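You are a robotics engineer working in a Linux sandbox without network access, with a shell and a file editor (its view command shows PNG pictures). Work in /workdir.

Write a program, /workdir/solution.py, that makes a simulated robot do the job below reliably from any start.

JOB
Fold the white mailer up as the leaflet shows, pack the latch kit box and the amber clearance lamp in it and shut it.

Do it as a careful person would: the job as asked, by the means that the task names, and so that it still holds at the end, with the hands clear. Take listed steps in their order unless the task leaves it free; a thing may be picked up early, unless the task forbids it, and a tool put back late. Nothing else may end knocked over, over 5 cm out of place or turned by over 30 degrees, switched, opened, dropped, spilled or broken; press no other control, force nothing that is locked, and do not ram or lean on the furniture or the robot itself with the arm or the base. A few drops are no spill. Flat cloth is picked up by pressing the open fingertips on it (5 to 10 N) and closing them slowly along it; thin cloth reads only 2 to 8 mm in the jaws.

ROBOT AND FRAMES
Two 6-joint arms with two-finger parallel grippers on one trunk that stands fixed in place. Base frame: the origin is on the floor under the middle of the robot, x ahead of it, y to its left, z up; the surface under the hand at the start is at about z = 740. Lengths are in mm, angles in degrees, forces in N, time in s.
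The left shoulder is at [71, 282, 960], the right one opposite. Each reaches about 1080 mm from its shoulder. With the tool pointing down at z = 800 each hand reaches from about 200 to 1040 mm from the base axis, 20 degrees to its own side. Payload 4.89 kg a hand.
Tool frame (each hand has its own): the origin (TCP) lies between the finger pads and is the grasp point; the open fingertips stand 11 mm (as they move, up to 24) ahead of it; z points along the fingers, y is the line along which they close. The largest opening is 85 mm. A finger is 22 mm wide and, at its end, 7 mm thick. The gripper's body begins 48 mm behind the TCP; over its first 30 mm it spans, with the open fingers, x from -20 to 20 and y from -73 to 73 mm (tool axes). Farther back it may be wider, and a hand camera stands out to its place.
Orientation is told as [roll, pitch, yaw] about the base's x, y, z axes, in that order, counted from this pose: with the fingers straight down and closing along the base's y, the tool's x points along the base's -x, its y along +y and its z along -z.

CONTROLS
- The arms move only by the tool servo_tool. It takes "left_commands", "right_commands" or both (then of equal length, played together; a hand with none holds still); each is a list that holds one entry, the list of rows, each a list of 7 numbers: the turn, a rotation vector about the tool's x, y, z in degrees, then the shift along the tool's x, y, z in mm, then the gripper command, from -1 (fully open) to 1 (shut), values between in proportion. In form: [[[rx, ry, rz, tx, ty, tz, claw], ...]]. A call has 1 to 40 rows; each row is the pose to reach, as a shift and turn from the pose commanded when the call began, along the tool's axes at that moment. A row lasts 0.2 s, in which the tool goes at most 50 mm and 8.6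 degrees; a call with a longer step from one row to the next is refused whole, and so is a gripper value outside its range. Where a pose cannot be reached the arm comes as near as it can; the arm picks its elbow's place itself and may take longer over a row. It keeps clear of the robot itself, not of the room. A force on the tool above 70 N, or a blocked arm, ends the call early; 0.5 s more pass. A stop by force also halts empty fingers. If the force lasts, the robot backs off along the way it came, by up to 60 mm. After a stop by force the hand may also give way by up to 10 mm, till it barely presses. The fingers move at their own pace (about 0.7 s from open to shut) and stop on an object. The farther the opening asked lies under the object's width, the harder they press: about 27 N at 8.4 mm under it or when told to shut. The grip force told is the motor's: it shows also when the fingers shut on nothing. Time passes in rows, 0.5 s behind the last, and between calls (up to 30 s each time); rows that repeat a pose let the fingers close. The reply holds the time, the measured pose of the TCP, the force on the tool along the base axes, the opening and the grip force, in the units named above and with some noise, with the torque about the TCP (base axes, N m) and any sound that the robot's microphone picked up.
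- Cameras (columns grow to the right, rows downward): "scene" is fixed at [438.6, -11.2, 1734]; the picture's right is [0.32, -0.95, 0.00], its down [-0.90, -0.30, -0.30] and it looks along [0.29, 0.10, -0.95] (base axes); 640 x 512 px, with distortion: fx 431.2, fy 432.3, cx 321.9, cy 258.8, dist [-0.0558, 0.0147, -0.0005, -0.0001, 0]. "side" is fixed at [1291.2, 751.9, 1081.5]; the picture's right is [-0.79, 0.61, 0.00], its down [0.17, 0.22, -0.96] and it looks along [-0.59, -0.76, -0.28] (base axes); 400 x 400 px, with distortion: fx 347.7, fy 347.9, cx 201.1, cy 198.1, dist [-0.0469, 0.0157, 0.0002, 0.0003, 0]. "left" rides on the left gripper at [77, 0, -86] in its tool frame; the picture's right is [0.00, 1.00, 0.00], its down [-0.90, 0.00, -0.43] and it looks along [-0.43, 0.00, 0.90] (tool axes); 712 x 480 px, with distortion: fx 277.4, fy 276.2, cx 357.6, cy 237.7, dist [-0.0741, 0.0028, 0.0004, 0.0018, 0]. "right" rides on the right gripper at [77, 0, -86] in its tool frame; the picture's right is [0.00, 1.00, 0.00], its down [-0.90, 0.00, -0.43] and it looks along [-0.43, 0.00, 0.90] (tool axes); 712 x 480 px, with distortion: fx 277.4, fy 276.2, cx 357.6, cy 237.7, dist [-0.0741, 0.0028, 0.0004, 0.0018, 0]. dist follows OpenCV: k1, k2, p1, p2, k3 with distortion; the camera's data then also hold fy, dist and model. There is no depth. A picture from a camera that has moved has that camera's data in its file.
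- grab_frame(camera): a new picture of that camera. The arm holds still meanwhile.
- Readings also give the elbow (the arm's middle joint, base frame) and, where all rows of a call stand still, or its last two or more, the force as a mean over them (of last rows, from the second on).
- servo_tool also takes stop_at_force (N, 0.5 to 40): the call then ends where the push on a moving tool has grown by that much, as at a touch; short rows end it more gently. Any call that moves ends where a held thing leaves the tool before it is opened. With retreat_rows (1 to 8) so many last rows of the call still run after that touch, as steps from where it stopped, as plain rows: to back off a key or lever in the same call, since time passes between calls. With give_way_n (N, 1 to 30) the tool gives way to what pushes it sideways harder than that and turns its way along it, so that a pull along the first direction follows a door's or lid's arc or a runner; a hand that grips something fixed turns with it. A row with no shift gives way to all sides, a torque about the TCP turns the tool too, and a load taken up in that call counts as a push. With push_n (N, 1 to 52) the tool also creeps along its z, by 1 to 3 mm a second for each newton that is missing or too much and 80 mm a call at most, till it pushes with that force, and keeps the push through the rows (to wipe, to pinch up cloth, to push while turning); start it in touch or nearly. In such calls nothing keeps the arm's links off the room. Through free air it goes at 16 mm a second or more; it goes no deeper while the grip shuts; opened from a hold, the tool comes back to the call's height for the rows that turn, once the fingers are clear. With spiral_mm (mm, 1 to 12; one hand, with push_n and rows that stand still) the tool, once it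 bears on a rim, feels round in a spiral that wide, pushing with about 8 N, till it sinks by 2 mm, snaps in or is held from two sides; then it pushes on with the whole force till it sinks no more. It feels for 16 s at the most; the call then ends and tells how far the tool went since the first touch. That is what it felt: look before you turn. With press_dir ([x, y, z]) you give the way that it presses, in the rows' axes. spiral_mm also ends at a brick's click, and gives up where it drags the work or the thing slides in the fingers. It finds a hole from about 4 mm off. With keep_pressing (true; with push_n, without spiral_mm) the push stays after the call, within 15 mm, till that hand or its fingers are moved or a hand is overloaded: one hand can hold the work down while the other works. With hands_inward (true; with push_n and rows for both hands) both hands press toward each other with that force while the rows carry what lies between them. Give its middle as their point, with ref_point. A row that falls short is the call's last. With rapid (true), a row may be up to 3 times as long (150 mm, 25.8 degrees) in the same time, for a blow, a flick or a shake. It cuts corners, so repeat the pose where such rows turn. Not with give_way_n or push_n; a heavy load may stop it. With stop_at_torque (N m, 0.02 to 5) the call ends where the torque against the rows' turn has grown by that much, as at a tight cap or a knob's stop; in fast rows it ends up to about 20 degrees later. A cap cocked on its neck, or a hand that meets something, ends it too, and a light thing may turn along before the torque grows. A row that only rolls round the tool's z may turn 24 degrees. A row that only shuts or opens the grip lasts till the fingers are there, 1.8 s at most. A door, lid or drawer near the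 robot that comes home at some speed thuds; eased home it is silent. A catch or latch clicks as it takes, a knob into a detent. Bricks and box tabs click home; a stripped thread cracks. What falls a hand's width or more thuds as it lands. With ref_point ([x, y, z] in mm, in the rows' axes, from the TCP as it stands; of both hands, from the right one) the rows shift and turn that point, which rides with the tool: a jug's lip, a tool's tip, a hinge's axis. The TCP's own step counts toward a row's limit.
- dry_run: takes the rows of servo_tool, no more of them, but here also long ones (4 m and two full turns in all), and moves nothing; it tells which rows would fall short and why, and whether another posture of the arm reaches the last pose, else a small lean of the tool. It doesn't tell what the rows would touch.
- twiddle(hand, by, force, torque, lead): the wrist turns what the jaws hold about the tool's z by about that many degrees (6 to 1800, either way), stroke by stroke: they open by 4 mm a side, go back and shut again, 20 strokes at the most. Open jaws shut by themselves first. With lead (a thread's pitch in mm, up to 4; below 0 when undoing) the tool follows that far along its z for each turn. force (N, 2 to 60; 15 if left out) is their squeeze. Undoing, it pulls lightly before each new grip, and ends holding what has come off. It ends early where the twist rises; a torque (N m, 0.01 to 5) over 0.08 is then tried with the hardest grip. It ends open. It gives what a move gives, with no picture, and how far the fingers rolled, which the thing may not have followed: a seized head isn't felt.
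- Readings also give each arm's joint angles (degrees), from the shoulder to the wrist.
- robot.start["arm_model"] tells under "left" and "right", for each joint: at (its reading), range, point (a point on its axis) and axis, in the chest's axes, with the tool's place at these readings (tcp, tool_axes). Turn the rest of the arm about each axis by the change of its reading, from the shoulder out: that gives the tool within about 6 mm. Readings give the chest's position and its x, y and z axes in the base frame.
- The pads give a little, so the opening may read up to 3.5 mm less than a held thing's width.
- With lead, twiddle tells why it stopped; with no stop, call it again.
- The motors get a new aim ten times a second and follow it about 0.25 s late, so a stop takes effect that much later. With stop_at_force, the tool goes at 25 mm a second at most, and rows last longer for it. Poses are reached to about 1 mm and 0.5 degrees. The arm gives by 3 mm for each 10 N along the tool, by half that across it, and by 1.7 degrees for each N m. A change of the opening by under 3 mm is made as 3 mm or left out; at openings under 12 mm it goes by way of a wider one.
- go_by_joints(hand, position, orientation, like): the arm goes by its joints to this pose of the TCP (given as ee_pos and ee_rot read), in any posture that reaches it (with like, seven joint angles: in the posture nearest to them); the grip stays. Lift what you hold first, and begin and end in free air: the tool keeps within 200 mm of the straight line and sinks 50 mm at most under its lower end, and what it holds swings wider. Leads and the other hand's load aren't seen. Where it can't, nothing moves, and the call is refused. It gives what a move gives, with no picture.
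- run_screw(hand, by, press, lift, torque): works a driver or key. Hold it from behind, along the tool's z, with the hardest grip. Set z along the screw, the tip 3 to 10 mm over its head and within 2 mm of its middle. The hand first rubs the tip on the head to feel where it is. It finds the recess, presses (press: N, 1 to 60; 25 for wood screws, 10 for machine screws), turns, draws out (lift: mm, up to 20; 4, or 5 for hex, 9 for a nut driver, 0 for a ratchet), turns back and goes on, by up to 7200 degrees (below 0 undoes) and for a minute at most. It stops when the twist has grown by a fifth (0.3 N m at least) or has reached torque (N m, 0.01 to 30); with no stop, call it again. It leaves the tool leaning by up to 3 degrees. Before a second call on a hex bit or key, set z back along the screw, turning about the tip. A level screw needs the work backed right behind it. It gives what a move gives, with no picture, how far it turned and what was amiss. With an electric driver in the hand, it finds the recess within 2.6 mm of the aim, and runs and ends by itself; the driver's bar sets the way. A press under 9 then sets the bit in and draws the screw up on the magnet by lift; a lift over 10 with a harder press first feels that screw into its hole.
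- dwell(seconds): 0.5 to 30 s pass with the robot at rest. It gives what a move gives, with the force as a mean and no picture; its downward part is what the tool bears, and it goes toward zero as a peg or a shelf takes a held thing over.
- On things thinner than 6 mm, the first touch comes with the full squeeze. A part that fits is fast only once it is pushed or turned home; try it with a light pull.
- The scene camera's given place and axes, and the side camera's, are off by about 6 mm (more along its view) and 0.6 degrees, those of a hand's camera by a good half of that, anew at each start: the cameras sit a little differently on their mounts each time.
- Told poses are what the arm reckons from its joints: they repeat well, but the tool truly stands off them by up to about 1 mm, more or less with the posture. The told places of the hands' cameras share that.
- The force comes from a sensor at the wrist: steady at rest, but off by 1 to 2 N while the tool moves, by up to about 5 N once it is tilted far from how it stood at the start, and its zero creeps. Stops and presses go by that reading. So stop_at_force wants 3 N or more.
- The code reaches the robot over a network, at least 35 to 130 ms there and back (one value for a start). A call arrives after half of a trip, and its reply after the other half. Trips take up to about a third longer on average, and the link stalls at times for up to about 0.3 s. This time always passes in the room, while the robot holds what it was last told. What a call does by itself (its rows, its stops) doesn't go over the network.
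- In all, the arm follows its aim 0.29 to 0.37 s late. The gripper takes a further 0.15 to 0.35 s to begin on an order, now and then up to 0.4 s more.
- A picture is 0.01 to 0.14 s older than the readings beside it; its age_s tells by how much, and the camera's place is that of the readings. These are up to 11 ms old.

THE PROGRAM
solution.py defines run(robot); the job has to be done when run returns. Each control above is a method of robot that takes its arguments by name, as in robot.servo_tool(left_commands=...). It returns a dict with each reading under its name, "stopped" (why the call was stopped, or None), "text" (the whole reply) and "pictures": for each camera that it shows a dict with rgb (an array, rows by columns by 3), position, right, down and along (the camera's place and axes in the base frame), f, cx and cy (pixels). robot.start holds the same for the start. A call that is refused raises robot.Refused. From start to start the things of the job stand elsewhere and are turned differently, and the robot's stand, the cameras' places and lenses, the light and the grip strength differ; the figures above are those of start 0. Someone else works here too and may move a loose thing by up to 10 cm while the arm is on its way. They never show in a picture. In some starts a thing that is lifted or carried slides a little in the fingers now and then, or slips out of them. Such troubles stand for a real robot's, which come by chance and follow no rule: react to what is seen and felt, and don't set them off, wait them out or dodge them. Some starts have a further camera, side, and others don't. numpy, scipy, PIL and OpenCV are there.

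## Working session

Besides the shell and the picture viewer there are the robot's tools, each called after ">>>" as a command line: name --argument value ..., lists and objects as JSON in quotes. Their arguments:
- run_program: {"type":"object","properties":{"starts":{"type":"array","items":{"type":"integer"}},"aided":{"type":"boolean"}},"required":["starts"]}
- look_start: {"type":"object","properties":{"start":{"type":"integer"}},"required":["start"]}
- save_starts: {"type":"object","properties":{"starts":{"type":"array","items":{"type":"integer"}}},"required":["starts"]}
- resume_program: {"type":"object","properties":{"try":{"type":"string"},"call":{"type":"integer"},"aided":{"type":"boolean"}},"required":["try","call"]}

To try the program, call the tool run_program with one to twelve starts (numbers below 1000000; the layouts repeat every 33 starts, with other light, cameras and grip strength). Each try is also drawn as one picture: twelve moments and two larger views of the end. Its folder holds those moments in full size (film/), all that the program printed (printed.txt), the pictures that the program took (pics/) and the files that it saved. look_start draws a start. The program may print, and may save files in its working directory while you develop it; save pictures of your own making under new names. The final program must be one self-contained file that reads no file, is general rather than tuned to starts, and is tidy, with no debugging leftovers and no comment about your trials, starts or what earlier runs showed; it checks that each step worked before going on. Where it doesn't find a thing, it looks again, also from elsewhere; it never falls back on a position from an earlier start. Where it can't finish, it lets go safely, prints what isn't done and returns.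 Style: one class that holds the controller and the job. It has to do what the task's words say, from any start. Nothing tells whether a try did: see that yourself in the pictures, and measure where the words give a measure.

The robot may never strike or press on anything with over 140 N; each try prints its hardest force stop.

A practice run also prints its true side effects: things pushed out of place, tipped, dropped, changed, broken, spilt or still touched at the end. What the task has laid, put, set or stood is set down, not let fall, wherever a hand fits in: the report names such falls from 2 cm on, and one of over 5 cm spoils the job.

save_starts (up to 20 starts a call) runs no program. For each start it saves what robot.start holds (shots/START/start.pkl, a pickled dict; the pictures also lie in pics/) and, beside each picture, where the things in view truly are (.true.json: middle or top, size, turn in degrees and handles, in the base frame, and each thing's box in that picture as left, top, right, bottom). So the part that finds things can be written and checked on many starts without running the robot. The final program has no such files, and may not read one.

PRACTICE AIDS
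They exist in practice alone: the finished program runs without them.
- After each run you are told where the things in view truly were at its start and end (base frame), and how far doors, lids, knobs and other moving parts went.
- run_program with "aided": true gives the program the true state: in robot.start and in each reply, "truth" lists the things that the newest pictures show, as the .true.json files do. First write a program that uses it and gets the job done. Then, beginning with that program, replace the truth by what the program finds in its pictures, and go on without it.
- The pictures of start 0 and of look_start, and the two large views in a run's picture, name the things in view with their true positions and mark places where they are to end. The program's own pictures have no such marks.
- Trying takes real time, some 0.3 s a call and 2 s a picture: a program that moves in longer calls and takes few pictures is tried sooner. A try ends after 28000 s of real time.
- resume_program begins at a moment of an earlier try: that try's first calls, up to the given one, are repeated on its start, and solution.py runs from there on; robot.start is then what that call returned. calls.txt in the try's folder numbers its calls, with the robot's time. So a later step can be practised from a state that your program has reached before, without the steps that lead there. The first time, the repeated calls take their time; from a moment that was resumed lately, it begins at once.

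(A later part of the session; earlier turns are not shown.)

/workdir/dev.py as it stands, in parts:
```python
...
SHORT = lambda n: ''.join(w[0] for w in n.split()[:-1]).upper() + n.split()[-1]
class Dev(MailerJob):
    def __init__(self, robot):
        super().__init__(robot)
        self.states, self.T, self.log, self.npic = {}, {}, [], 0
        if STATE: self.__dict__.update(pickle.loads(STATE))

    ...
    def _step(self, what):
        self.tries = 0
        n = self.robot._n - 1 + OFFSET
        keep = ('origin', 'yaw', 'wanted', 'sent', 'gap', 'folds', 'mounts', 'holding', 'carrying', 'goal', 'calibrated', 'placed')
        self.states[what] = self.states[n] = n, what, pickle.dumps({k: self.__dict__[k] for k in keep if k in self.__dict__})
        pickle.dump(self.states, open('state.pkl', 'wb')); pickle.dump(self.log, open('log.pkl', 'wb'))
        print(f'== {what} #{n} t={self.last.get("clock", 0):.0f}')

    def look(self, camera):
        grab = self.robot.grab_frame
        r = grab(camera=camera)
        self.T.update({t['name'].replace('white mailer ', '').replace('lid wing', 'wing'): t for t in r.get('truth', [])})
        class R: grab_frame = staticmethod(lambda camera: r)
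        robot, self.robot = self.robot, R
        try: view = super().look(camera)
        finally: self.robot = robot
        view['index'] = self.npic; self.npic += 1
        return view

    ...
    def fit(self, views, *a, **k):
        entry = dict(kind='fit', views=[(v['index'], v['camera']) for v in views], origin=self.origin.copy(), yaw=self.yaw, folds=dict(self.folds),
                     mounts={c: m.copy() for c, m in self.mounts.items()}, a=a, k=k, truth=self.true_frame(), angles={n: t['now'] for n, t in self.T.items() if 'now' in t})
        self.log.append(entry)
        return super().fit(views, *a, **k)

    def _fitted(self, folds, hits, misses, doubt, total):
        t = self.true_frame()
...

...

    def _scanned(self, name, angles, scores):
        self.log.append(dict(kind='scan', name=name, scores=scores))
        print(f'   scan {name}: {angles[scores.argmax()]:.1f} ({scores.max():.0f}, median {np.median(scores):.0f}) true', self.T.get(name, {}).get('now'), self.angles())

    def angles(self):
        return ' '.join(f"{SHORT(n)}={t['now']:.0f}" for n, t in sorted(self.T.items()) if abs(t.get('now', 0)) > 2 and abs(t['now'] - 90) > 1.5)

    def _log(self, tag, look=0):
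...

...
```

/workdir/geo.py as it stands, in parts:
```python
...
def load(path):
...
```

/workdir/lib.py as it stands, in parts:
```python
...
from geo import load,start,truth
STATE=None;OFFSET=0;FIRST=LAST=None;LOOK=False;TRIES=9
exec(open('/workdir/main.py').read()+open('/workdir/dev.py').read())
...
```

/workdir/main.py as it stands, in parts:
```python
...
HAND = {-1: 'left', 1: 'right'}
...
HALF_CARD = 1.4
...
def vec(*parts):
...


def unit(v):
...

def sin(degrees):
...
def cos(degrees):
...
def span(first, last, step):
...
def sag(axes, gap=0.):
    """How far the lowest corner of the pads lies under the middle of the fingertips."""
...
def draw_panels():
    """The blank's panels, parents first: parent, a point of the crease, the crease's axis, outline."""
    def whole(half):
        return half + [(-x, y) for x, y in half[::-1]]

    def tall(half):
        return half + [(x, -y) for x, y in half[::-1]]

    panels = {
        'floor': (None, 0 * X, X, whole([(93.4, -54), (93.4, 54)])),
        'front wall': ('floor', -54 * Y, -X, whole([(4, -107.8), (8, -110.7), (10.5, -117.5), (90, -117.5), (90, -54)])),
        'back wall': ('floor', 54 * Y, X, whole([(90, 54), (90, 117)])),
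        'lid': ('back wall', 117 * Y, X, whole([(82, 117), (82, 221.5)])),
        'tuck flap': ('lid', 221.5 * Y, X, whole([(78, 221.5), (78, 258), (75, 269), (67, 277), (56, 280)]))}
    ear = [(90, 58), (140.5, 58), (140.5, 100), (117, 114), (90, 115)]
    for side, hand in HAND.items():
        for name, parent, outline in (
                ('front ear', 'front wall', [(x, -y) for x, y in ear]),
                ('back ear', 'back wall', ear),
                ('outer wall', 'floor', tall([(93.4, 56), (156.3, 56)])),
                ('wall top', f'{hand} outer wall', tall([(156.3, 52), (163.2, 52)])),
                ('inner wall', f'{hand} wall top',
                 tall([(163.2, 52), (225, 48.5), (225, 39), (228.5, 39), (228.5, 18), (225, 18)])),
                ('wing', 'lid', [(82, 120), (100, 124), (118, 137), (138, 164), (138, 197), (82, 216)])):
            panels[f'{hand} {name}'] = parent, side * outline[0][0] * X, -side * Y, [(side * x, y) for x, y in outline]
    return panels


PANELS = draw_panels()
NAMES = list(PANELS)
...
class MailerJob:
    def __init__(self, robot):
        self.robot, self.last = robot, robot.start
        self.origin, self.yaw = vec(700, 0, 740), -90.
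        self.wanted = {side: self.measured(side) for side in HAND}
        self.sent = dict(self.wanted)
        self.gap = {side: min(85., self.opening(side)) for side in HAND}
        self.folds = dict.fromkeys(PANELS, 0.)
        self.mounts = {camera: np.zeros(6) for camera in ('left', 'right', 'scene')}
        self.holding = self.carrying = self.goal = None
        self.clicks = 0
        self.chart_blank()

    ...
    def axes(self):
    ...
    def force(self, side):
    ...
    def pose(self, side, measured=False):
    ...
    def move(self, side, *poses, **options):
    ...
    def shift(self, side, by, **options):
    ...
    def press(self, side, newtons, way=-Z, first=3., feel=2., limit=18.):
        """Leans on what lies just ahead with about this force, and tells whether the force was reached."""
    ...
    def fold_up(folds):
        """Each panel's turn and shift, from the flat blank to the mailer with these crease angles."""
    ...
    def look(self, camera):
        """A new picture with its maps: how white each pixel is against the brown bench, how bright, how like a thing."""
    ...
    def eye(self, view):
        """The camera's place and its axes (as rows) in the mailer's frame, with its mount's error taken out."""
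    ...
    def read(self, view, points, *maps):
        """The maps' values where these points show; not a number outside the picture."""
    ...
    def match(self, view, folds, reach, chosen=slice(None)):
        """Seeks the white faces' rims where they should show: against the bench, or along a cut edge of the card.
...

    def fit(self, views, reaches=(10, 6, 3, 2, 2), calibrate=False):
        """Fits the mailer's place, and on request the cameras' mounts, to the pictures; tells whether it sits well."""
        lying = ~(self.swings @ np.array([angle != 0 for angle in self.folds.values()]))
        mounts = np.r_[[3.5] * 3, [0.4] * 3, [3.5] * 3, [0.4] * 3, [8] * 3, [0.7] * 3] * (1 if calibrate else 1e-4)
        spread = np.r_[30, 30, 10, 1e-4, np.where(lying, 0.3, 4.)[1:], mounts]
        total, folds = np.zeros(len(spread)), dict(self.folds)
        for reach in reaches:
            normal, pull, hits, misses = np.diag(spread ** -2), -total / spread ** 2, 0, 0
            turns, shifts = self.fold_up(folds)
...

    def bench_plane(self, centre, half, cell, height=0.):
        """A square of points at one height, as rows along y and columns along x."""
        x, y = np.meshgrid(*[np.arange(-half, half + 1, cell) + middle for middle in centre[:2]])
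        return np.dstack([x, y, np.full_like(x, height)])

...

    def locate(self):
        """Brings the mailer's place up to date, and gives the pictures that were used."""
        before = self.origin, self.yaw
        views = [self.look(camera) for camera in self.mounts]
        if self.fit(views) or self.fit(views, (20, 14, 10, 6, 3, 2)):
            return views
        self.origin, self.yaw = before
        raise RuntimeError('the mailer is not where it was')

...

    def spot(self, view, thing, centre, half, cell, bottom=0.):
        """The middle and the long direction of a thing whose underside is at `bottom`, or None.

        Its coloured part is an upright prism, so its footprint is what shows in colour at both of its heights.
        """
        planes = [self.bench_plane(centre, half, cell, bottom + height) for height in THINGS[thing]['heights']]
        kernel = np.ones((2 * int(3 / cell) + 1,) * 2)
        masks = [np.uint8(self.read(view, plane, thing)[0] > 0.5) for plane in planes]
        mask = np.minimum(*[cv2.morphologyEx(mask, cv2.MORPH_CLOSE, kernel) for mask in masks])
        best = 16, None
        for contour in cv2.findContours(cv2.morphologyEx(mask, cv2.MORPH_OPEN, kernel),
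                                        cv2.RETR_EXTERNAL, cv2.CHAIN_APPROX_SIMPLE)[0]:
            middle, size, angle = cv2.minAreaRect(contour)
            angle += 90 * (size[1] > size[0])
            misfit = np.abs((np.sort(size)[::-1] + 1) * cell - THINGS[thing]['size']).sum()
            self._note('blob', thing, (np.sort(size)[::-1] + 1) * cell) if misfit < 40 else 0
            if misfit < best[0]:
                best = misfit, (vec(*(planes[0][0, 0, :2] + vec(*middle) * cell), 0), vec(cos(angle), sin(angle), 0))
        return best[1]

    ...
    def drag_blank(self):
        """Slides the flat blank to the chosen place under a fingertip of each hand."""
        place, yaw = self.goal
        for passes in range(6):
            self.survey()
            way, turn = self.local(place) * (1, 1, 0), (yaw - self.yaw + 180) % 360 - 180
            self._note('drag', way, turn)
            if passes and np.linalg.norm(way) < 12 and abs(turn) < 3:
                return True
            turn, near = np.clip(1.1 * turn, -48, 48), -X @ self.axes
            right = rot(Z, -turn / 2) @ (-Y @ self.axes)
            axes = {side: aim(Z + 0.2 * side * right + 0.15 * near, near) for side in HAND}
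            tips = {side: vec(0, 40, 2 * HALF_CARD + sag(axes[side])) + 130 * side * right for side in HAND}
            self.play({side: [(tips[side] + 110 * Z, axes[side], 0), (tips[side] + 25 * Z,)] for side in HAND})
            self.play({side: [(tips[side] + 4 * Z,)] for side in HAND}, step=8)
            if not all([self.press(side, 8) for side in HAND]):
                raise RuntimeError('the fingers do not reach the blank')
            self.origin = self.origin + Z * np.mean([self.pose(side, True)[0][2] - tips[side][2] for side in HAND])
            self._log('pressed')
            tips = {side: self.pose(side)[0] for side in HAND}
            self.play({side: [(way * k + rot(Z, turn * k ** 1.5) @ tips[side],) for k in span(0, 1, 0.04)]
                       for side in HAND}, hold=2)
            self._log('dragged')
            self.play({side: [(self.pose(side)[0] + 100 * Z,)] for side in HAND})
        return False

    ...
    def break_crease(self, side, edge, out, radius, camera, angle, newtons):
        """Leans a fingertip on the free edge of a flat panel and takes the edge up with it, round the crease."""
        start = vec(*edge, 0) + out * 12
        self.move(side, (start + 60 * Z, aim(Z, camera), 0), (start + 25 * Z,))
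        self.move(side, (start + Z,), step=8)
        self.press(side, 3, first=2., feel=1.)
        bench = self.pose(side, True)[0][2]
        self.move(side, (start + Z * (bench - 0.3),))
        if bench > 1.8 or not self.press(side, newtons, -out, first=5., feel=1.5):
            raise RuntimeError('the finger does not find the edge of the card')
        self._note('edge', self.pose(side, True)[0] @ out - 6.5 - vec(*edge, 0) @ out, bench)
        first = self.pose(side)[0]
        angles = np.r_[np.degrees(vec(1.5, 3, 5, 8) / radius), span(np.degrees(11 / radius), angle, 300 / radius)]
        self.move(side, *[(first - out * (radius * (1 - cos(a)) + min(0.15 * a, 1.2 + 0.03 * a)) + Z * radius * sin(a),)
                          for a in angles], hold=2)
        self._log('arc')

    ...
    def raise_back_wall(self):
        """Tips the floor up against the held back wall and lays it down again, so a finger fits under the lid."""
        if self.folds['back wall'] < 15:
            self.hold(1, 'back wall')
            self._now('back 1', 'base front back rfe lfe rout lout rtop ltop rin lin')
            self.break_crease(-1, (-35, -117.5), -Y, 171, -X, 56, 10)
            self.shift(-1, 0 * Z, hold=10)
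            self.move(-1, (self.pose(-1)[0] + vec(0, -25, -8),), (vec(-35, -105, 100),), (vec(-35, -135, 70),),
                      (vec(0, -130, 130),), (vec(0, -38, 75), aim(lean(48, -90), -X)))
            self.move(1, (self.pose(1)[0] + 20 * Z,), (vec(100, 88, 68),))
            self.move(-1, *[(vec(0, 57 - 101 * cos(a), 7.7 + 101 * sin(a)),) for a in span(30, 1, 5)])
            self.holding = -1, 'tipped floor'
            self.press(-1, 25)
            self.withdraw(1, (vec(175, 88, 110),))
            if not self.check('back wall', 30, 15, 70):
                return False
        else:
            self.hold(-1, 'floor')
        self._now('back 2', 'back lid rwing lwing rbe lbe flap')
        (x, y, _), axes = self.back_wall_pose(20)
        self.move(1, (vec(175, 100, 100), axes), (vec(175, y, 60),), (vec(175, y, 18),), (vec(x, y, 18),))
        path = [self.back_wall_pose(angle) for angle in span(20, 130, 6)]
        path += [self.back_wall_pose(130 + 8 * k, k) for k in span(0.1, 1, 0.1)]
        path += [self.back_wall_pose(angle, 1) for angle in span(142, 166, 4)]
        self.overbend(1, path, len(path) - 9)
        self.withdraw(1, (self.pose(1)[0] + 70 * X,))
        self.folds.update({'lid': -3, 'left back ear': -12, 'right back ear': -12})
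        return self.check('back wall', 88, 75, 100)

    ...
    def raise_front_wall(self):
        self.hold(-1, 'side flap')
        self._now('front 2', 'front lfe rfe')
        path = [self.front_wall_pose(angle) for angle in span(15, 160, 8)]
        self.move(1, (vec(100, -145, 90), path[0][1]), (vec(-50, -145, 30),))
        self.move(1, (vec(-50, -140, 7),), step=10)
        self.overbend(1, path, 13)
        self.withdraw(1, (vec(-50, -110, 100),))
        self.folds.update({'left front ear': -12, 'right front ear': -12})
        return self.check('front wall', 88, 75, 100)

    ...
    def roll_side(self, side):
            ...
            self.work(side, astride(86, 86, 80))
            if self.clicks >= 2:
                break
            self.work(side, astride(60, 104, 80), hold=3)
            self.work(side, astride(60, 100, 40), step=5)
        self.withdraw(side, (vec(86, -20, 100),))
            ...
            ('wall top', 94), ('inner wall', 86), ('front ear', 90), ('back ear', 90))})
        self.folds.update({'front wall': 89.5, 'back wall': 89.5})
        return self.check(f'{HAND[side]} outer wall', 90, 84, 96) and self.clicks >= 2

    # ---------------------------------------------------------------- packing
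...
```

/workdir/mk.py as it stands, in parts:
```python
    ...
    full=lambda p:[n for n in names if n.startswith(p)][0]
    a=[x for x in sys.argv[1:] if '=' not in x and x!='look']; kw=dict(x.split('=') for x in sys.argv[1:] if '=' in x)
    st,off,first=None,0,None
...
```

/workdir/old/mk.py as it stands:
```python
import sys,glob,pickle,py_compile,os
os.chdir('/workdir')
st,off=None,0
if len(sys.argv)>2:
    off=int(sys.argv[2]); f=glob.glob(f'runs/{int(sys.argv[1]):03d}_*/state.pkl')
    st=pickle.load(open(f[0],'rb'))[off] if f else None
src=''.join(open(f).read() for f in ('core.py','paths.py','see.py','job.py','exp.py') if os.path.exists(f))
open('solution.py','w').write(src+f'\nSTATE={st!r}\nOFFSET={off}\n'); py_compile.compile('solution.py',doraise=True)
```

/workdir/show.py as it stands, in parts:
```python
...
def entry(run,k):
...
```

```bash
cd /workdir && head -42 runs/040_start0/printed.txt; python3 show.py 40 -1 true
```

```text
== raise the back wall #67 t=114
   held r [40.6 87.4  9.9] F[ 2.7 -5.1 24.9] g0.0 
   fit [659.4   9.5] -105.8 moved [-0.  -0.1  0.1] n 784/0 sd 0.18 ERR [ 0.6 -0.7] -0.0
   edge -3.4 1.3
   edge l [ -35.3 -120.6    1.4] F[-1.2 -9.4  4.6] g0.0 r [40.7 87.9  9.9] F[ 1.9 -3.2 24.3] g0.0 
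   arc l [ -35.6 -120.7    2.3] F[-2.  -6.1 -0.6] g0.0 r [40.8 88.   9.9] F[ 1.9 -3.2 24.3] g0.0 
   arc l [ -36.1 -119.9    7.5] F[-2.6 -6.7 -0.2] g0.0 r [40.7 88.7  9.9] F[ 1.8 -2.  24.3] g0.0 
   arc l [ -36.1 -119.4   15.5] F[-1.4 -5.  -0.7] g0.0 r [40.7 88.8  9.9] F[ 2.1 -1.7 24.2] g0.0 
   arc l [ -36.1 -117.7   25.7] F[-3.1 -6.9  0. ] g0.0 r [40.7 88.9  9.9] F[ 2.  -1.6 24. ] g0.0 
   arc l [ -36.  -115.5   36.7] F[-3.1 -7.6 -0.2] g0.0 r [40.7 89.   9.9] F[ 1.7 -1.4 24.4] g0.0 
   arc l [ -36.4 -112.9   46.8] F[-3.  -6.  -0.2] g0.0 r [40.7 89.1  9.9] F[ 1.4 -1.  24.1] g0.0 
   arc l [ -36.2 -109.1   56.6] F[-2.3 -7.1  0.3] g0.0 r [40.7 89.2  9.9] F[ 1.6 -0.7 23.7] g0.0 
   arc l [ -36.2 -105.4   66.4] F[-3.1 -7.6  1.1] g0.0 r [40.4 89.3  9.8] F[ 1.4 -0.1 24. ] g0.0 
   arc l [ -36.2 -101.1   76. ] F[-2.1 -7.   1.2] g0.0 r [40.4 89.3  9.8] F[ 1.4  0.1 23.8] g0.0 
   arc l [-36.2 -95.7  86. ] F[-3.  -8.   2.2] g0.0 r [40.5 89.4  9.8] F[ 1.5  0.2 23.7] g0.0 
   arc l [-36.3 -90.4  94.8] F[-3.  -7.1  2.5] g0.0 r [40.5 89.5  9.8] F[ 1.4  0.5 24. ] g0.0 
   arc l [-36.1 -84.  103.6] F[-1.8 -6.8  2.4] g0.0 r [40.4 89.6  9.8] F[ 1.3  0.6 23.9] g0.0 
   arc l [-36.  -77.2 111.8] F[-2.4 -6.7  3.5] g0.0 r [40.4 89.6  9.8] F[ 1.   1.1 24.1] g0.0 
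   arc l [-36.2 -70.  119.7] F[-2.3 -6.3  3.7] g0.0 r [40.5 89.8  9.8] F[ 1.2  0.8 23.8] g0.0 
   arc l [-36.1 -62.9 127.1] F[-2.1 -5.9  3.2] g0.0 r [40.5 89.8  9.8] F[ 1.4  1.2 23.5] g0.0 
   arc l [-36.  -54.6 134.3] F[-3.  -5.   3.5] g0.0 r [40.5 89.8  9.8] F[ 1.3  1.2 23.5] g0.0 
   arc l [-35.9 -45.4 140.9] F[-1.8 -5.5  4.4] g0.0 r [40.5 89.8  9.8] F[ 1.   1.3 23.5] g0.0 
   arc l [-35.3 -40.  142.7] F[-0.  -0.2  0.3] g0.0 r [40.5 89.6  9.7] F[ 1.4  0.1 24. ] g0.0 
   arc l [-35.3 -40.  142.7] F[-0.  -0.2  0.3] g0.0 r [40.5 89.6  9.7] F[ 1.4  0.1 24. ] g0.0 
   fit [661.3   9.6] -106.3 moved [-0.6  1.8 -0.5] n 554/38 sd 0.21 ERR [ 0.2 -0.3] -0.1
   scan back wall: 17.5 (266, median -8) true 16.3 Bwall=16
   over l [  1.1 -44.4   8.3] F[-2.6 -3.7 18.4] g0.0 r [50.  15.5 31.6] F[ 1.8 10.1 28. ] g0.0 
   fit [661.2   9.7] -106.3 moved [-0.1 -0.1 -0.1] n 618/3 sd 0.21 ERR [ 0.1 -0.5] -0.2
   scan back wall: 87.5 (102, median -47) true 90.5 LBear=-25 lid=-7 RBear=-25 Rwing=2
== bend the front wall #130 t=243
   held l [-45.4 -16.1  11.6] F[ 3.7 -8.  31.3] g0.0 
   fit [660.8   9.8] -106.3 moved [ 0.  -0.4  0. ] n 684/7 sd 0.20 ERR [ 0.2 -0.9] -0.1
   edge -3.2 0.9
   edge l [-45.8 -14.8  11.4] F[ 3.2 -4.2 30.1] g0.0 r [ -23.4 -120.8    1.2] F[  1.7 -10.5   6.5] g0.0 
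   arc l [-45.9 -14.   11.6] F[ 3.1 -2.9 29.8] g0.0 r [ -23.1 -119.7    1.3] F[-0.4 -9.2  0. ] g0.0 
   arc l [-45.9 -13.9  11.6] F[ 2.9 -2.5 29.4] g0.0 r [ -22.8 -119.2    6.1] F[ 0.5 -8.7 -1. ] g0.0 
   arc l [-45.9 -13.5  11.6] F[ 2.9 -1.5 29.2] g0.0 r [ -23.  -117.5   14.4] F[-0.  -9.9 -1.1] g0.0 
   arc l [-46.1 -13.1  11.5] F[ 2.9 -0.5 29. ] g0.0 r [ -22.8 -114.1   23.2] F[  0.8 -10.8   0. ] g0.0 
   arc l [-46.2 -12.9  11.5] F[ 2.7  0.2 28.7] g0.0 r [ -22.9 -108.9   33.6] F[  0.7 -11.7   2.1] g0.0 
   arc l [-46.2 -12.9  11.5] F[ 2.7  0.2 28.7] g0.0 r [ -23.2 -101.7   43.2] F[  1.2 -10.1   4.1] g0.0 
   arc l [-46.2 -12.7  11.5] F[ 2.7  0.7 28.6] g0.0 r [-23.1 -93.1  51.2] F[ 1.5 -9.6  5.7] g0.0 
   arc l [-46.2 -12.7  11.5] F[ 2.6  0.8 28.5] g0.0 r [-23.4 -88.9  54.1] F[ 0.5 -8.1  5.9] g0.0 Traceback (most recent call last):
  File "/workdir/show.py", line 11, in <module>
    s,views,e,n=entry(sys.argv[1],int(sys.argv[2])); print(n,'fits; truth',e['truth'],{k:v for k,v in e['angles'].items() if abs(v)>1},'\nmodel',{k:v for k,v in s.folds.items() if v})
                ~~~~~^^^^^^^^^^^^^^^^^^^^^^^^^^^^^^
  File "/workdir/show.py", line 8, in entry
    views=[view(s,P[i]) for i,c in e['views']]; assert all(v['camera']==c for v,(i,c) in zip(views,e['views']))
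                                                       ~~~^^^^^^^^^^^^^^^^^^^^^^^^^^^^^^^^^^^^^^^^^^^^^^^^^^^^^
AssertionError
```

View /workdir/v/a.png

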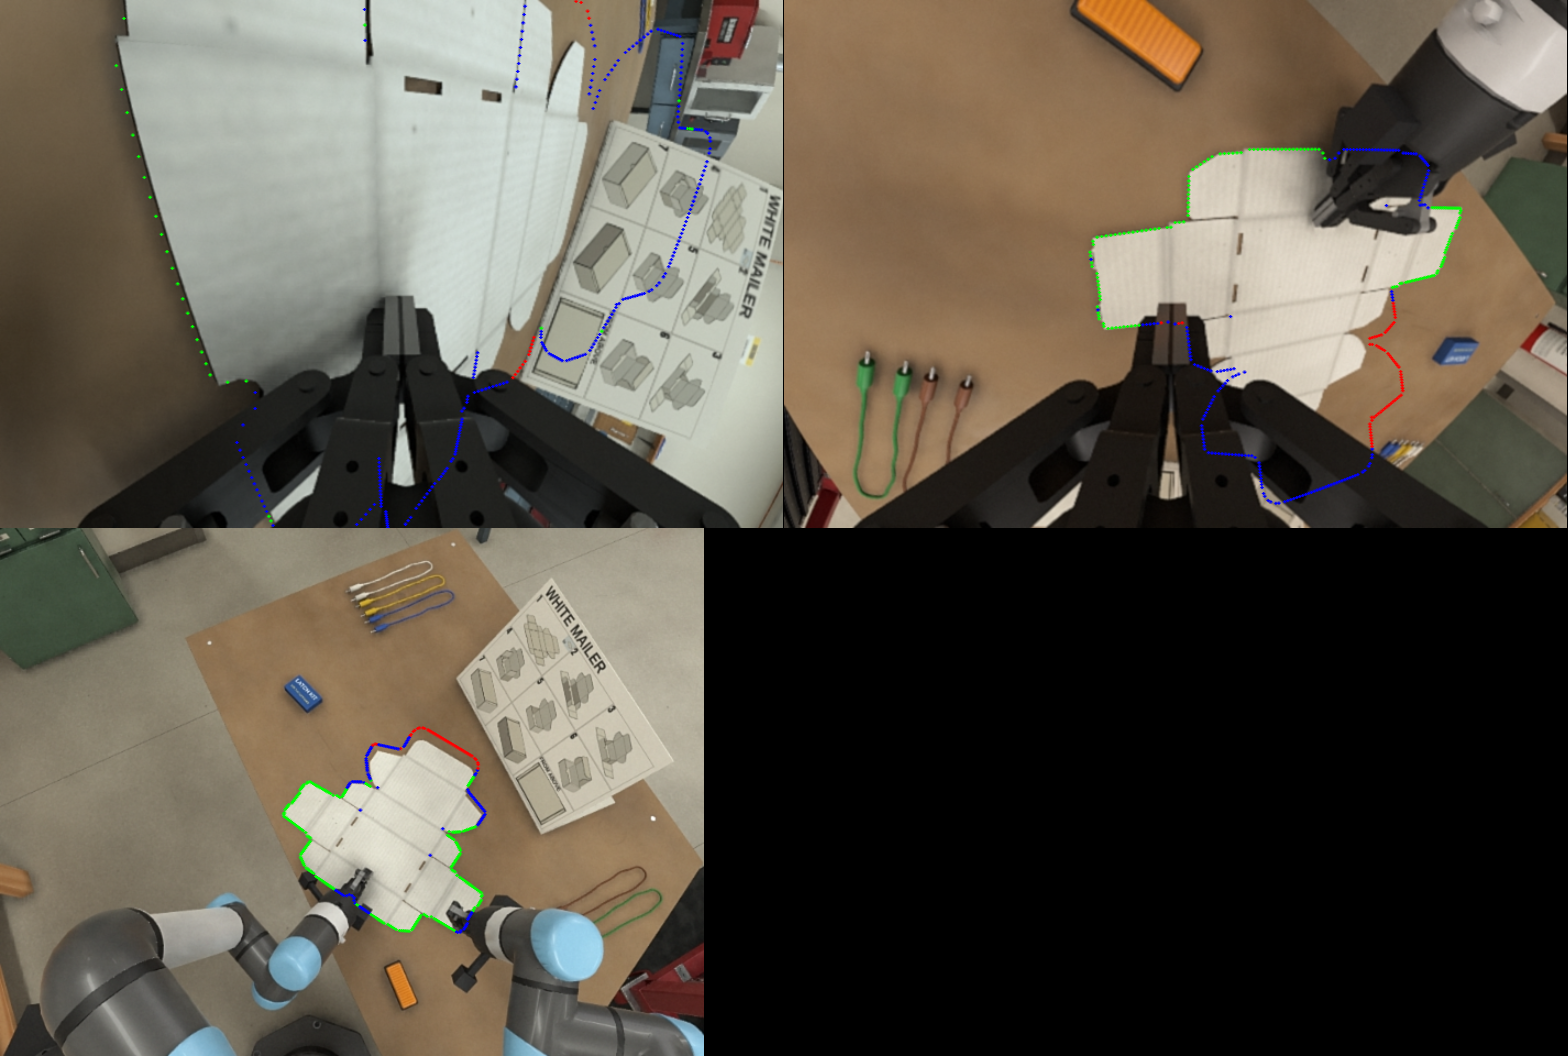

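```bash
cd /workdir && python3 - <<'E'
s=open('show.py').read()
s=s.replace("    views=[","    P=P[-(max(i for x in log for i,c in x['views'])+1 if 'total' not in e else log[-1]['total'][0]):]\n    views=[")
open('show.py','w').write(s)
s=open('dev.py').read()
s=s.replace("self.states, self.T, self.log, self.npic = {}, {}, [], 0","self.states, self.T, self.log, self.npic = {}, {}, [], [0]")
s=s.replace("view['index'] = self.npic; self.npic += 1","view['index'] = self.npic[0]; self.npic[0] += 1")
s=s.replace("entry = dict(kind='fit',","entry = dict(kind='fit', total=self.npic,")
open('dev.py','w').write(s)
E
python3 show.py 40 -1 true
```

```text
9 fits; truth [ 667.    10.1 -104.9] {'left front ear': -18.1, 'left back ear': -24.6, 'right front ear': 86.1, 'right wing': 2.3, 'right back ear': 86.5} 
model {'front wall': np.float64(87.5), 'back wall': np.float64(87.5), 'lid': -3, 'left front ear': -12, 'left back ear': -12, 'right front ear': 87, 'right back ear': np.float64(85.0)}
   fit [666.1   9.6] -105.0 moved [-0. -0.  0.] n 642/17 sd 0.22 
```

View /workdir/v/a.png

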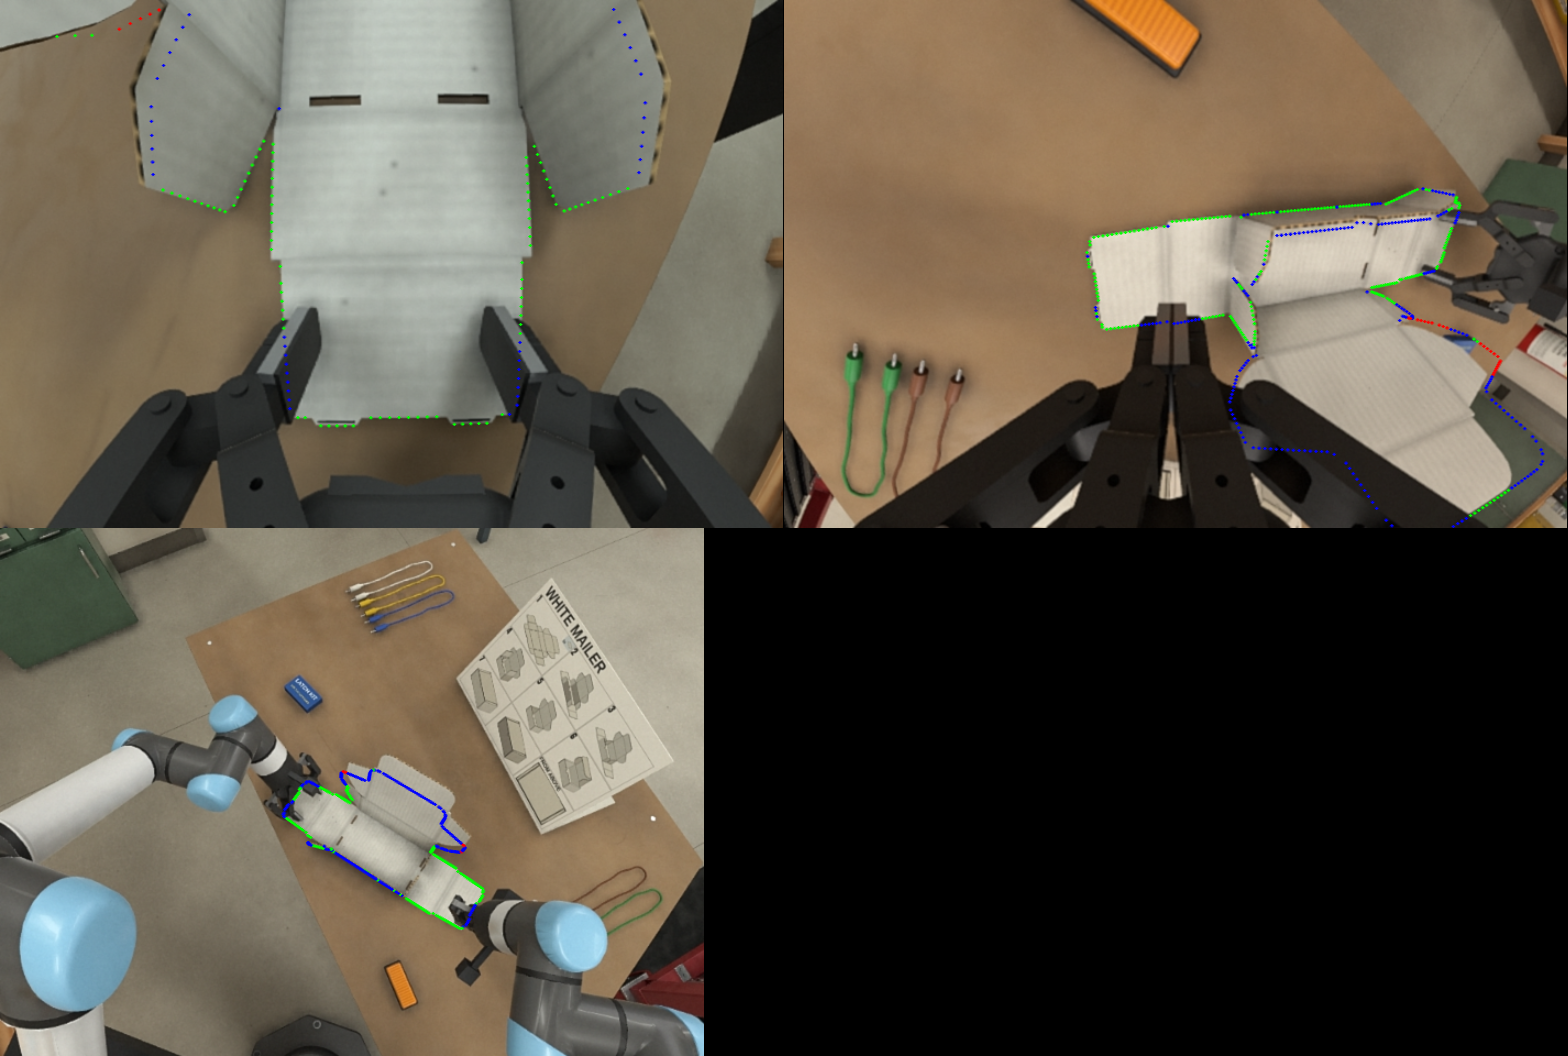

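```bash
cd /workdir && cat > resid.py <<'E'
from show import *
from collections import defaultdict
R=defaultdict(list)
for run in sys.argv[1:]:
    d=glob.glob(f'/workdir/runs/{int(run):03d}_*')[0]; log=[e for e in pickle.load(open(d+'/log.pkl','rb')) if e['kind']=='fit']
    k=[i for i,e in enumerate(log) if e['k'].get('calibrate')][-1]
    s,views,e,n=entry(run,k); s.origin[2]=740; s.true_frame=lambda:e['truth']; s.fit(views,*e['a'],**e['k'])
    for v in views[1:]:
        panel,P,a,px,off,bare=s.match(v,s.folds,3.)
        for p,q,o,w,c in zip(panel,P,off,px,a):
            if np.isfinite(o) and w<1.3:
                out=np.array(PANELS[NAMES[p]][3],float); E=np.roll(out,-1,0)-out; t=np.clip(((q[:2]-out)*E).sum(1)/(E*E).sum(1),0,1)
                j=np.linalg.norm(q[:2]-out-t[:,None]*E,axis=1).argmin(); nrm=unit(vec(E[j][1],-E[j][0]))
                R[p,j].append((t[j],o/abs(c[:2]@nrm)))
for (p,j),r in sorted(R.items()):
    r=np.array(r); out=PANELS[NAMES[p]][3]
    if len(r)>5:
        k=np.polyfit(r[:,0],r[:,1],1) if np.ptp(r[:,0])>.3 else (0,r[:,1].mean())
        print(NAMES[p],out[j],out[(j+1)%len(out)],len(r),f'{k[1]:.1f} .. {k[0]+k[1]:.1f} sd {np.std(r[:,1]-np.polyval(k,r[:,0])):.1f}')
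E
python3 - <<'E'
s=open('/workdir/show.py').read()
s=s.replace("P=P[-(max(i for x in log for i,c in x['views'])+1 if 'total' not in e else log[-1]['total'][0]):]","P=P[-(max(i for x in log for i,c in x['views'])+1 if 'total' not in e else log[-1]['total'][0]):] if int(run)!=39 else P")
open('/workdir/show.py','w').write(s)
E
python3 resid.py 39
```

```text
   fit [659.6   9.5] -105.8 moved [-0.2 -7.7 -0.5] n 2287/0 sd 0.13 ERR [ 0.5 -0.5] -0.1
   mounts [-1.73, 0.21, 1.11, 0.07, -0.08, 0.29] [2.49, -3.37, 0.69, -0.13, 0.02, 0.32] [-1.55, 2.86, -3.34, -0.12, -0.11, 0.53] 740.0
front wall (4, -107.8) (8, -110.7) 6 -0.2 .. -0.2 sd 0.4
front wall (8, -110.7) (10.5, -117.5) 6 -0.5 .. -0.5 sd 0.4
front wall (10.5, -117.5) (90, -117.5) 97 0.2 .. 0.2 sd 0.2
front wall (-90, -117.5) (-10.5, -117.5) 99 0.1 .. 0.2 sd 0.2
front wall (-10.5, -117.5) (-8, -110.7) 6 -0.6 .. -0.6 sd 0.5
front wall (-8, -110.7) (-4, -107.8) 6 -0.3 .. -0.3 sd 0.3
front wall (-4, -107.8) (4, -107.8) 6 -0.8 .. -0.8 sd 0.1
tuck flap (78, 221.5) (78, 258) 27 0.1 .. 0.1 sd 0.3
tuck flap (78, 258) (75, 269) 8 0.5 .. 0.7 sd 0.3
tuck flap (75, 269) (67, 277) 8 0.5 .. 0.2 sd 0.2
tuck flap (67, 277) (56, 280) 8 0.5 .. 0.1 sd 0.4
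tuck flap (56, 280) (-56, 280) 93 0.1 .. 0.2 sd 0.3
tuck flap (-56, 280) (-67, 277) 6 0.3 .. 0.6 sd 0.2
tuck flap (-67, 277) (-75, 269) 6 0.3 .. 0.9 sd 0.4
tuck flap (-75, 269) (-78, 258) 8 0.7 .. 0.1 sd 0.3
tuck flap (-78, 258) (-78, 221.5) 31 -0.3 .. 0.0 sd 0.6
left front ear (-140.5, -58) (-140.5, -100) 60 0.1 .. 0.5 sd 0.7
left front ear (-140.5, -100) (-117, -114) 33 -0.1 .. -0.8 sd 0.4
left front ear (-117, -114) (-90, -115) 30 -0.1 .. 0.8 sd 0.2
left back ear (-140.5, 58) (-140.5, 100) 28 0.1 .. 0.3 sd 0.4
left back ear (-140.5, 100) (-117, 114) 18 0.0 .. -0.5 sd 0.5
left back ear (-117, 114) (-90, 115) 22 0.1 .. 0.7 sd 0.3
left outer wall (-93.4, 56) (-156.3, 56) 11 -0.2 .. -0.2 sd 0.2
left outer wall (-156.3, -56) (-93.4, -56) 20 0.1 .. 0.1 sd 0.2
left inner wall (-163.2, 52) (-225, 48.5) 50 -0.3 .. 0.1 sd 0.4
left inner wall (-225, 48.5) (-225, 39) 8 0.5 .. 0.1 sd 0.6
left inner wall (-228.5, 39) (-228.5, 18) 20 -0.9 .. -0.1 sd 0.7
left inner wall (-225, 18) (-225, -18) 32 0.3 .. 0.3 sd 0.6
left inner wall (-228.5, -18) (-228.5, -39) 20 -0.5 .. -0.3 sd 0.5
left inner wall (-225, -39) (-225, -48.5) 8 0.3 .. 0.3 sd 0.7
left inner wall (-225, -48.5) (-163.2, -52) 60 0.4 .. -0.1 sd 0.3
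left wing (-82, 120) (-100, 124) 9 0.3 .. -0.5 sd 0.3
left wing (-100, 124) (-118, 137) 17 -0.4 .. -1.1 sd 0.2
left wing (-118, 137) (-138, 164) 24 -1.1 .. -0.8 sd 0.3
left wing (-138, 164) (-138, 197) 24 -0.7 .. -0.9 sd 0.6
left wing (-138, 197) (-82, 216) 31 -0.2 .. 0.6 sd 0.2
right front ear (140.5, -58) (140.5, -100) 60 0.0 .. 0.3 sd 0.5
right front ear (140.5, -100) (117, -114) 34 -0.3 .. -1.0 sd 0.6
right front ear (117, -114) (90, -115) 30 -0.1 .. 0.7 sd 0.1
right back ear (140.5, 58) (140.5, 100) 36 0.2 .. 0.5 sd 0.3
right back ear (140.5, 100) (117, 114) 18 -0.1 .. -0.8 sd 0.2
right back ear (117, 114) (90, 115) 22 -0.1 .. 0.6 sd 0.2
right outer wall (93.4, 56) (156.3, 56) 10 -0.0 .. -0.0 sd 0.1
right outer wall (156.3, -56) (93.4, -56) 18 -0.1 .. -0.1 sd 0.1
right inner wall (163.2, 52) (225, 48.5) 57 -0.2 .. 0.2 sd 0.1
right inner wall (225, 48.5) (225, 39) 8 0.3 .. 0.2 sd 0.4
right inner wall (228.5, 39) (228.5, 18) 20 -0.5 .. -1.3 sd 0.5
right inner wall (225, 18) (225, -18) 32 0.1 .. 0.0 sd 0.4
right inner wall (228.5, -18) (228.5, -39) 20 -0.8 .. -0.9 sd 0.5
right inner wall (225, -39) (225, -48.5) 8 0.0 .. 0.1 sd 0.3
right inner wall (225, -48.5) (163.2, -52) 66 0.2 .. -0.1 sd 0.1
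right wing (82, 120) (100, 124) 9 0.5 .. -0.4 sd 0.2
right wing (100, 124) (118, 137) 17 -0.3 .. -1.3 sd 0.3
right wing (118, 137) (138, 164) 24 -1.0 .. -0.9 sd 0.4
right wing (138, 164) (138, 197) 24 -1.1 .. -1.1 sd 0.3
right wing (138, 197) (82, 216) 32 -0.3 .. 0.6 sd 0.2
```

```bash
cd /workdir && python3 - <<'E'
s=open('main.py').read()
def rep(a,b,n=1):
    global s
    assert s.count(a)>=1,a
    s=s.replace(a,b)
rep("(140.5, 100), (117, 114), (90, 115)]","(140.7, 100), (116.5, 113.5), (90, 115.6)]")
rep("(228.5, 39), (228.5, 18)","(227.9, 39), (227.9, 18)")
rep("[(82, 120), (100, 124), (118, 137), (138, 164), (138, 197), (82, 216)]","[(82, 119.5), (100, 124.5), (117.3, 138), (137, 164.3), (137, 197), (82, 216.5)]")
rep("        self.mounts = {camera: np.zeros(6) for camera in ('left', 'right', 'scene')}\n","        self.locked = set()\n        self.mounts = {camera: np.zeros(6) for camera in ('left', 'right', 'scene')}\n")
# press with bench friction
rep('''        first = self.pose(side)[0]
        angles = np.r_[np.degrees(vec(1.5, 3, 5, 8) / radius), span(np.degrees(11 / radius), angle, 300 / radius)]
        self.move(side, *[(first - out * (radius * (1 - cos(a)) + min(0.15 * a, 1.2 + 0.03 * a)) + Z * radius * sin(a),)
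                          for a in angles], hold=2)
''','''        self.shift(side, 1.5 * Z - 0.5 * out, hold=2)
        self._log('edge')
        lack = np.clip(newtons - (self.force(side) - zero) @ out, 0, 6)
        first = self.pose(side)[0] - 1.5 * Z - out * lack / 3
        angles = np.r_[np.degrees(vec(2, 4, 7) / radius), span(np.degrees(11 / radius), angle, 400 / radius)]
        self.move(side, *[(first - out * (radius * (1 - cos(a)) + 0.03 * a) + Z * radius * sin(a),) for a in angles], hold=2)
''')
rep('''        self.move(side, (start + Z,), step=8)
        self.press(side, 3, first=2., feel=1.)
''','''        self.move(side, (start + 2 * Z,), step=8, hold=2)
        zero = self.force(side)
        self.press(side, 3, first=2.5, feel=1.)
''')
rep("self.origin = self.origin + Z * np.mean([self.pose(side, True)[0][2] - tips[side][2] for side in HAND])",
    "self.origin = self.origin + Z * np.mean([self.pose(side, True)[0][2] - tips[side][2] for side in HAND])")
rep("tips = {side: vec(0, 40, 2 * HALF_CARD + sag(axes[side]))","tips = {side: vec(0, 40, HALF_CARD + sag(axes[side]))")
rep("(tips[side] + 4 * Z,)","(tips[side] + 5 * Z,)")
rep("(vec(175, y, 18),), (vec(x, y, 18),))","(vec(175, y, 16),), (vec(x, y, 16),))")
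rep("{'lid': -3, 'left back ear': -12, 'right back ear': -12}","{'lid': -5, 'left back ear': -23, 'right back ear': -23}")
rep("{'left front ear': -12, 'right front ear': -12}","{'left front ear': -18, 'right front ear': -18}")
# fit
a=s.index("    def fit(self"); b=s.index("    def bench_plane")
s=s[:a]+'''    def fit(self, views, reaches=(10, 6, 3, 2, 2), without=None, calibrate=False):
        """Fits the mailer's place and loose creases, and on request the cameras' mounts, to the pictures.

        What swings with the crease `without` is left out. If the mailer does not sit well, nothing is changed.
        """
        before = self.origin, self.yaw, self.folds
        loose = self.swings @ [angle != 0 for angle in self.folds.values()] & [name not in self.locked for name in NAMES]
        chosen = ~self.swings[self.mark_panel, NAMES.index(without)] if without else slice(None)
        mounts = np.r_[[3.5] * 3, [0.4] * 3, [3.5] * 3, [0.4] * 3, [8] * 3, [0.7] * 3] * (1 if calibrate else 1e-4)
        spread = np.r_[30, 30, 10, np.where(loose, 3., 0.3)[1:], mounts]
        total = np.zeros(len(spread))
        for reach in reaches:
            normal, pull, hits, misses = np.diag(spread ** -2), -total / spread ** 2, 0, 0
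            for view in views:
                panel, points, across, pixel, offset, bare = self.match(view, self.folds, reach, chosen)
                found = np.isfinite(offset)
                hits, misses = hits + found.sum(), misses + (bare & ~found).sum()
                slopes = self.slopes(view, panel[found], points[found], across[found])
                pixel, offset = pixel[found], offset[found]
                weight = 0.3 / (0.5 + (0.5 * pixel) ** 2) / (1 + (offset / np.maximum(reach / 3, pixel / 2)) ** 2)
                normal += slopes.T @ (slopes * weight[:, None])
                pull += slopes.T @ (offset * weight)
            change = np.linalg.solve(normal, pull)
            total += change
            self.origin, self.yaw = self.origin + self.axes[:, :2] @ change[:2], self.yaw + change[2]
            self.folds = {name: self.folds[name] + more for name, more in zip(NAMES, np.r_[0, change[3:]])}
            for mount, more in zip(self.mounts.values(), change[-18:].reshape(3, 6)):
                mount += more
        doubt = np.sqrt(np.diag(np.linalg.inv(normal))[:3])
        self.folds = {name: (self.folds if free else before[2])[name] for name, free in zip(NAMES, loose)}
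        self._fitted(self.folds, hits, misses, doubt, total)
        if hits > 40 and misses < 0.25 * hits and (doubt < (1, 1, 0.6)).all():
            return True
        self.origin, self.yaw, self.folds = before
        return False

    def slopes(self, view, panel, points, across):
        """How far rim points move across their rim with the mailer's place, each crease and each camera's mount."""
        (eye, axes), (turns, shifts) = self.eye(view), self.fold_up(self.folds)
        columns = [across[:, :2], np.radians(np.cross(points, across)[:, 2])]
        for number, (_, pivot, axis, _) in list(enumerate(PANELS.values()))[1:]:
            moment = np.cross(points - turns[number] @ pivot - shifts[number], across) @ turns[number] @ axis
            columns.append(np.radians(moment) * self.swings[panel, number])
        mount = -np.c_[across @ axes.T, np.radians(np.cross(points - eye, across) @ axes.T)]
        return np.column_stack(columns + [mount * (camera == view['camera']) for camera in self.mounts])

'''+s[b:]
a=s.index("    def locate(self"); b=s.index("    def spot(self")
s=s[:a]+'''    def locate(self, without=None):
        """Brings the mailer's place up to date, and gives the pictures that were used."""
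        views = [self.look(camera) for camera in self.mounts]
        if self.fit(views, without=without) or self.fit(views, (20, 14, 10, 6, 3, 2), without):
            return views
        raise RuntimeError('the mailer is not where it was')

    def check(self, name, expected, least, most):
        """Tells whether the pictures show a crease at rest between these angles."""
        self.folds[name] = expected
        views = self.locate(name)
        chosen = self.swings[self.mark_panel, NAMES.index(name)]
        angles, scores = span(least - 15, most + 15, 2.5), []
        for angle in angles:
            matches = [self.match(view, {**self.folds, name: angle}, 2., chosen) for view in views]
            scores.append(sum(np.isfinite(offset).sum() - 0.5 * bare.sum() for *_, offset, bare in matches))
        scores = np.convolve(np.pad(scores, 1, 'edge'), (0.25, 0.5, 0.25), 'valid')
        self.folds[name] = angles[scores.argmax()]
        self.fit(views)
        self._scanned(name, angles, scores)
        return scores.max() >= 10 and least <= self.folds[name] <= most

'''+s[b:]
rep("""        self.folds.update({'front wall': 89.5, 'back wall': 89.5})
        return self.check(f'{HAND[side]} outer wall', 90, 84, 96) and self.clicks >= 2""","""        self.folds.update({'front wall': 89.5, 'back wall': 89.5})
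        self.locked |= {name for name in NAMES if name.startswith(HAND[side]) and 'wing' not in name}
        return self.check(f'{HAND[side]} outer wall', 90, 84, 96) and self.clicks >= 2""")
open('main.py','w').write(s)
s=open('dev.py').read()
rep("'goal', 'calibrated', 'placed')","'goal', 'locked', 'calibrated', 'placed')")
rep("""true', self.T.get(name, {}).get('now'), self.angles())""","""-> {self.folds[name]:.1f} true', self.T.get(name, {}).get('now'), self.angles())""")
rep("""f"{SHORT(n)}={t['now']:.0f}" for n, t in sorted(self.T.items()) if abs(t.get('now', 0)) > 2 and abs(t['now'] - 90) > 1.5)""",
    """f"{SHORT(n)}={t['now']:.0f}/{self.folds.get(n, 0):.0f}" for n, t in sorted(self.T.items()) if 'now' in t and (abs(t['now'] - self.folds.get(n, 0)) > 2.5))""")
rep("    def _scanned(",'''    def check(self, name, expected, *a, **k):
        ok = super().check(name, expected, *a, **k)
        if not ok and LENIENT:
            print('   CHECK WOULD FAIL', name); self.folds[name] = self.T.get(name, {}).get('now', expected); return True
        return ok

    def _scanned(''')
open('dev.py','w').write(s)
s=open('mk.py').read()
rep("x!='look'","x not in('look','lenient')")
rep("""\\nTRIES=""","""\\nLENIENT={"lenient" in sys.argv}\\nTRIES=""")
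open('mk.py','w').write(s)
s=open('lib.py').read(); rep("LOOK=False","LOOK=LENIENT=False"); open('lib.py','w').write(s)
E
python3 show.py 40 -1 front_wall=85 back_wall=85; python3 mk.py tries=1 lenient
```

```text
9 fits; truth [ 667.    10.1 -104.9] {'left front ear': -18.1, 'left back ear': -24.6, 'right front ear': 86.1, 'right wing': 2.3, 'right back ear': 86.5} 
model {'front wall': np.float64(87.5), 'back wall': np.float64(87.5), 'lid': -3, 'left front ear': -12, 'left back ear': -12, 'right front ear': 87, 'right back ear': np.float64(85.0)}
   fit [666.    9.7] -105.0 moved [-0.1 -0.1 -0. ] n 698/0 sd 0.20 
```

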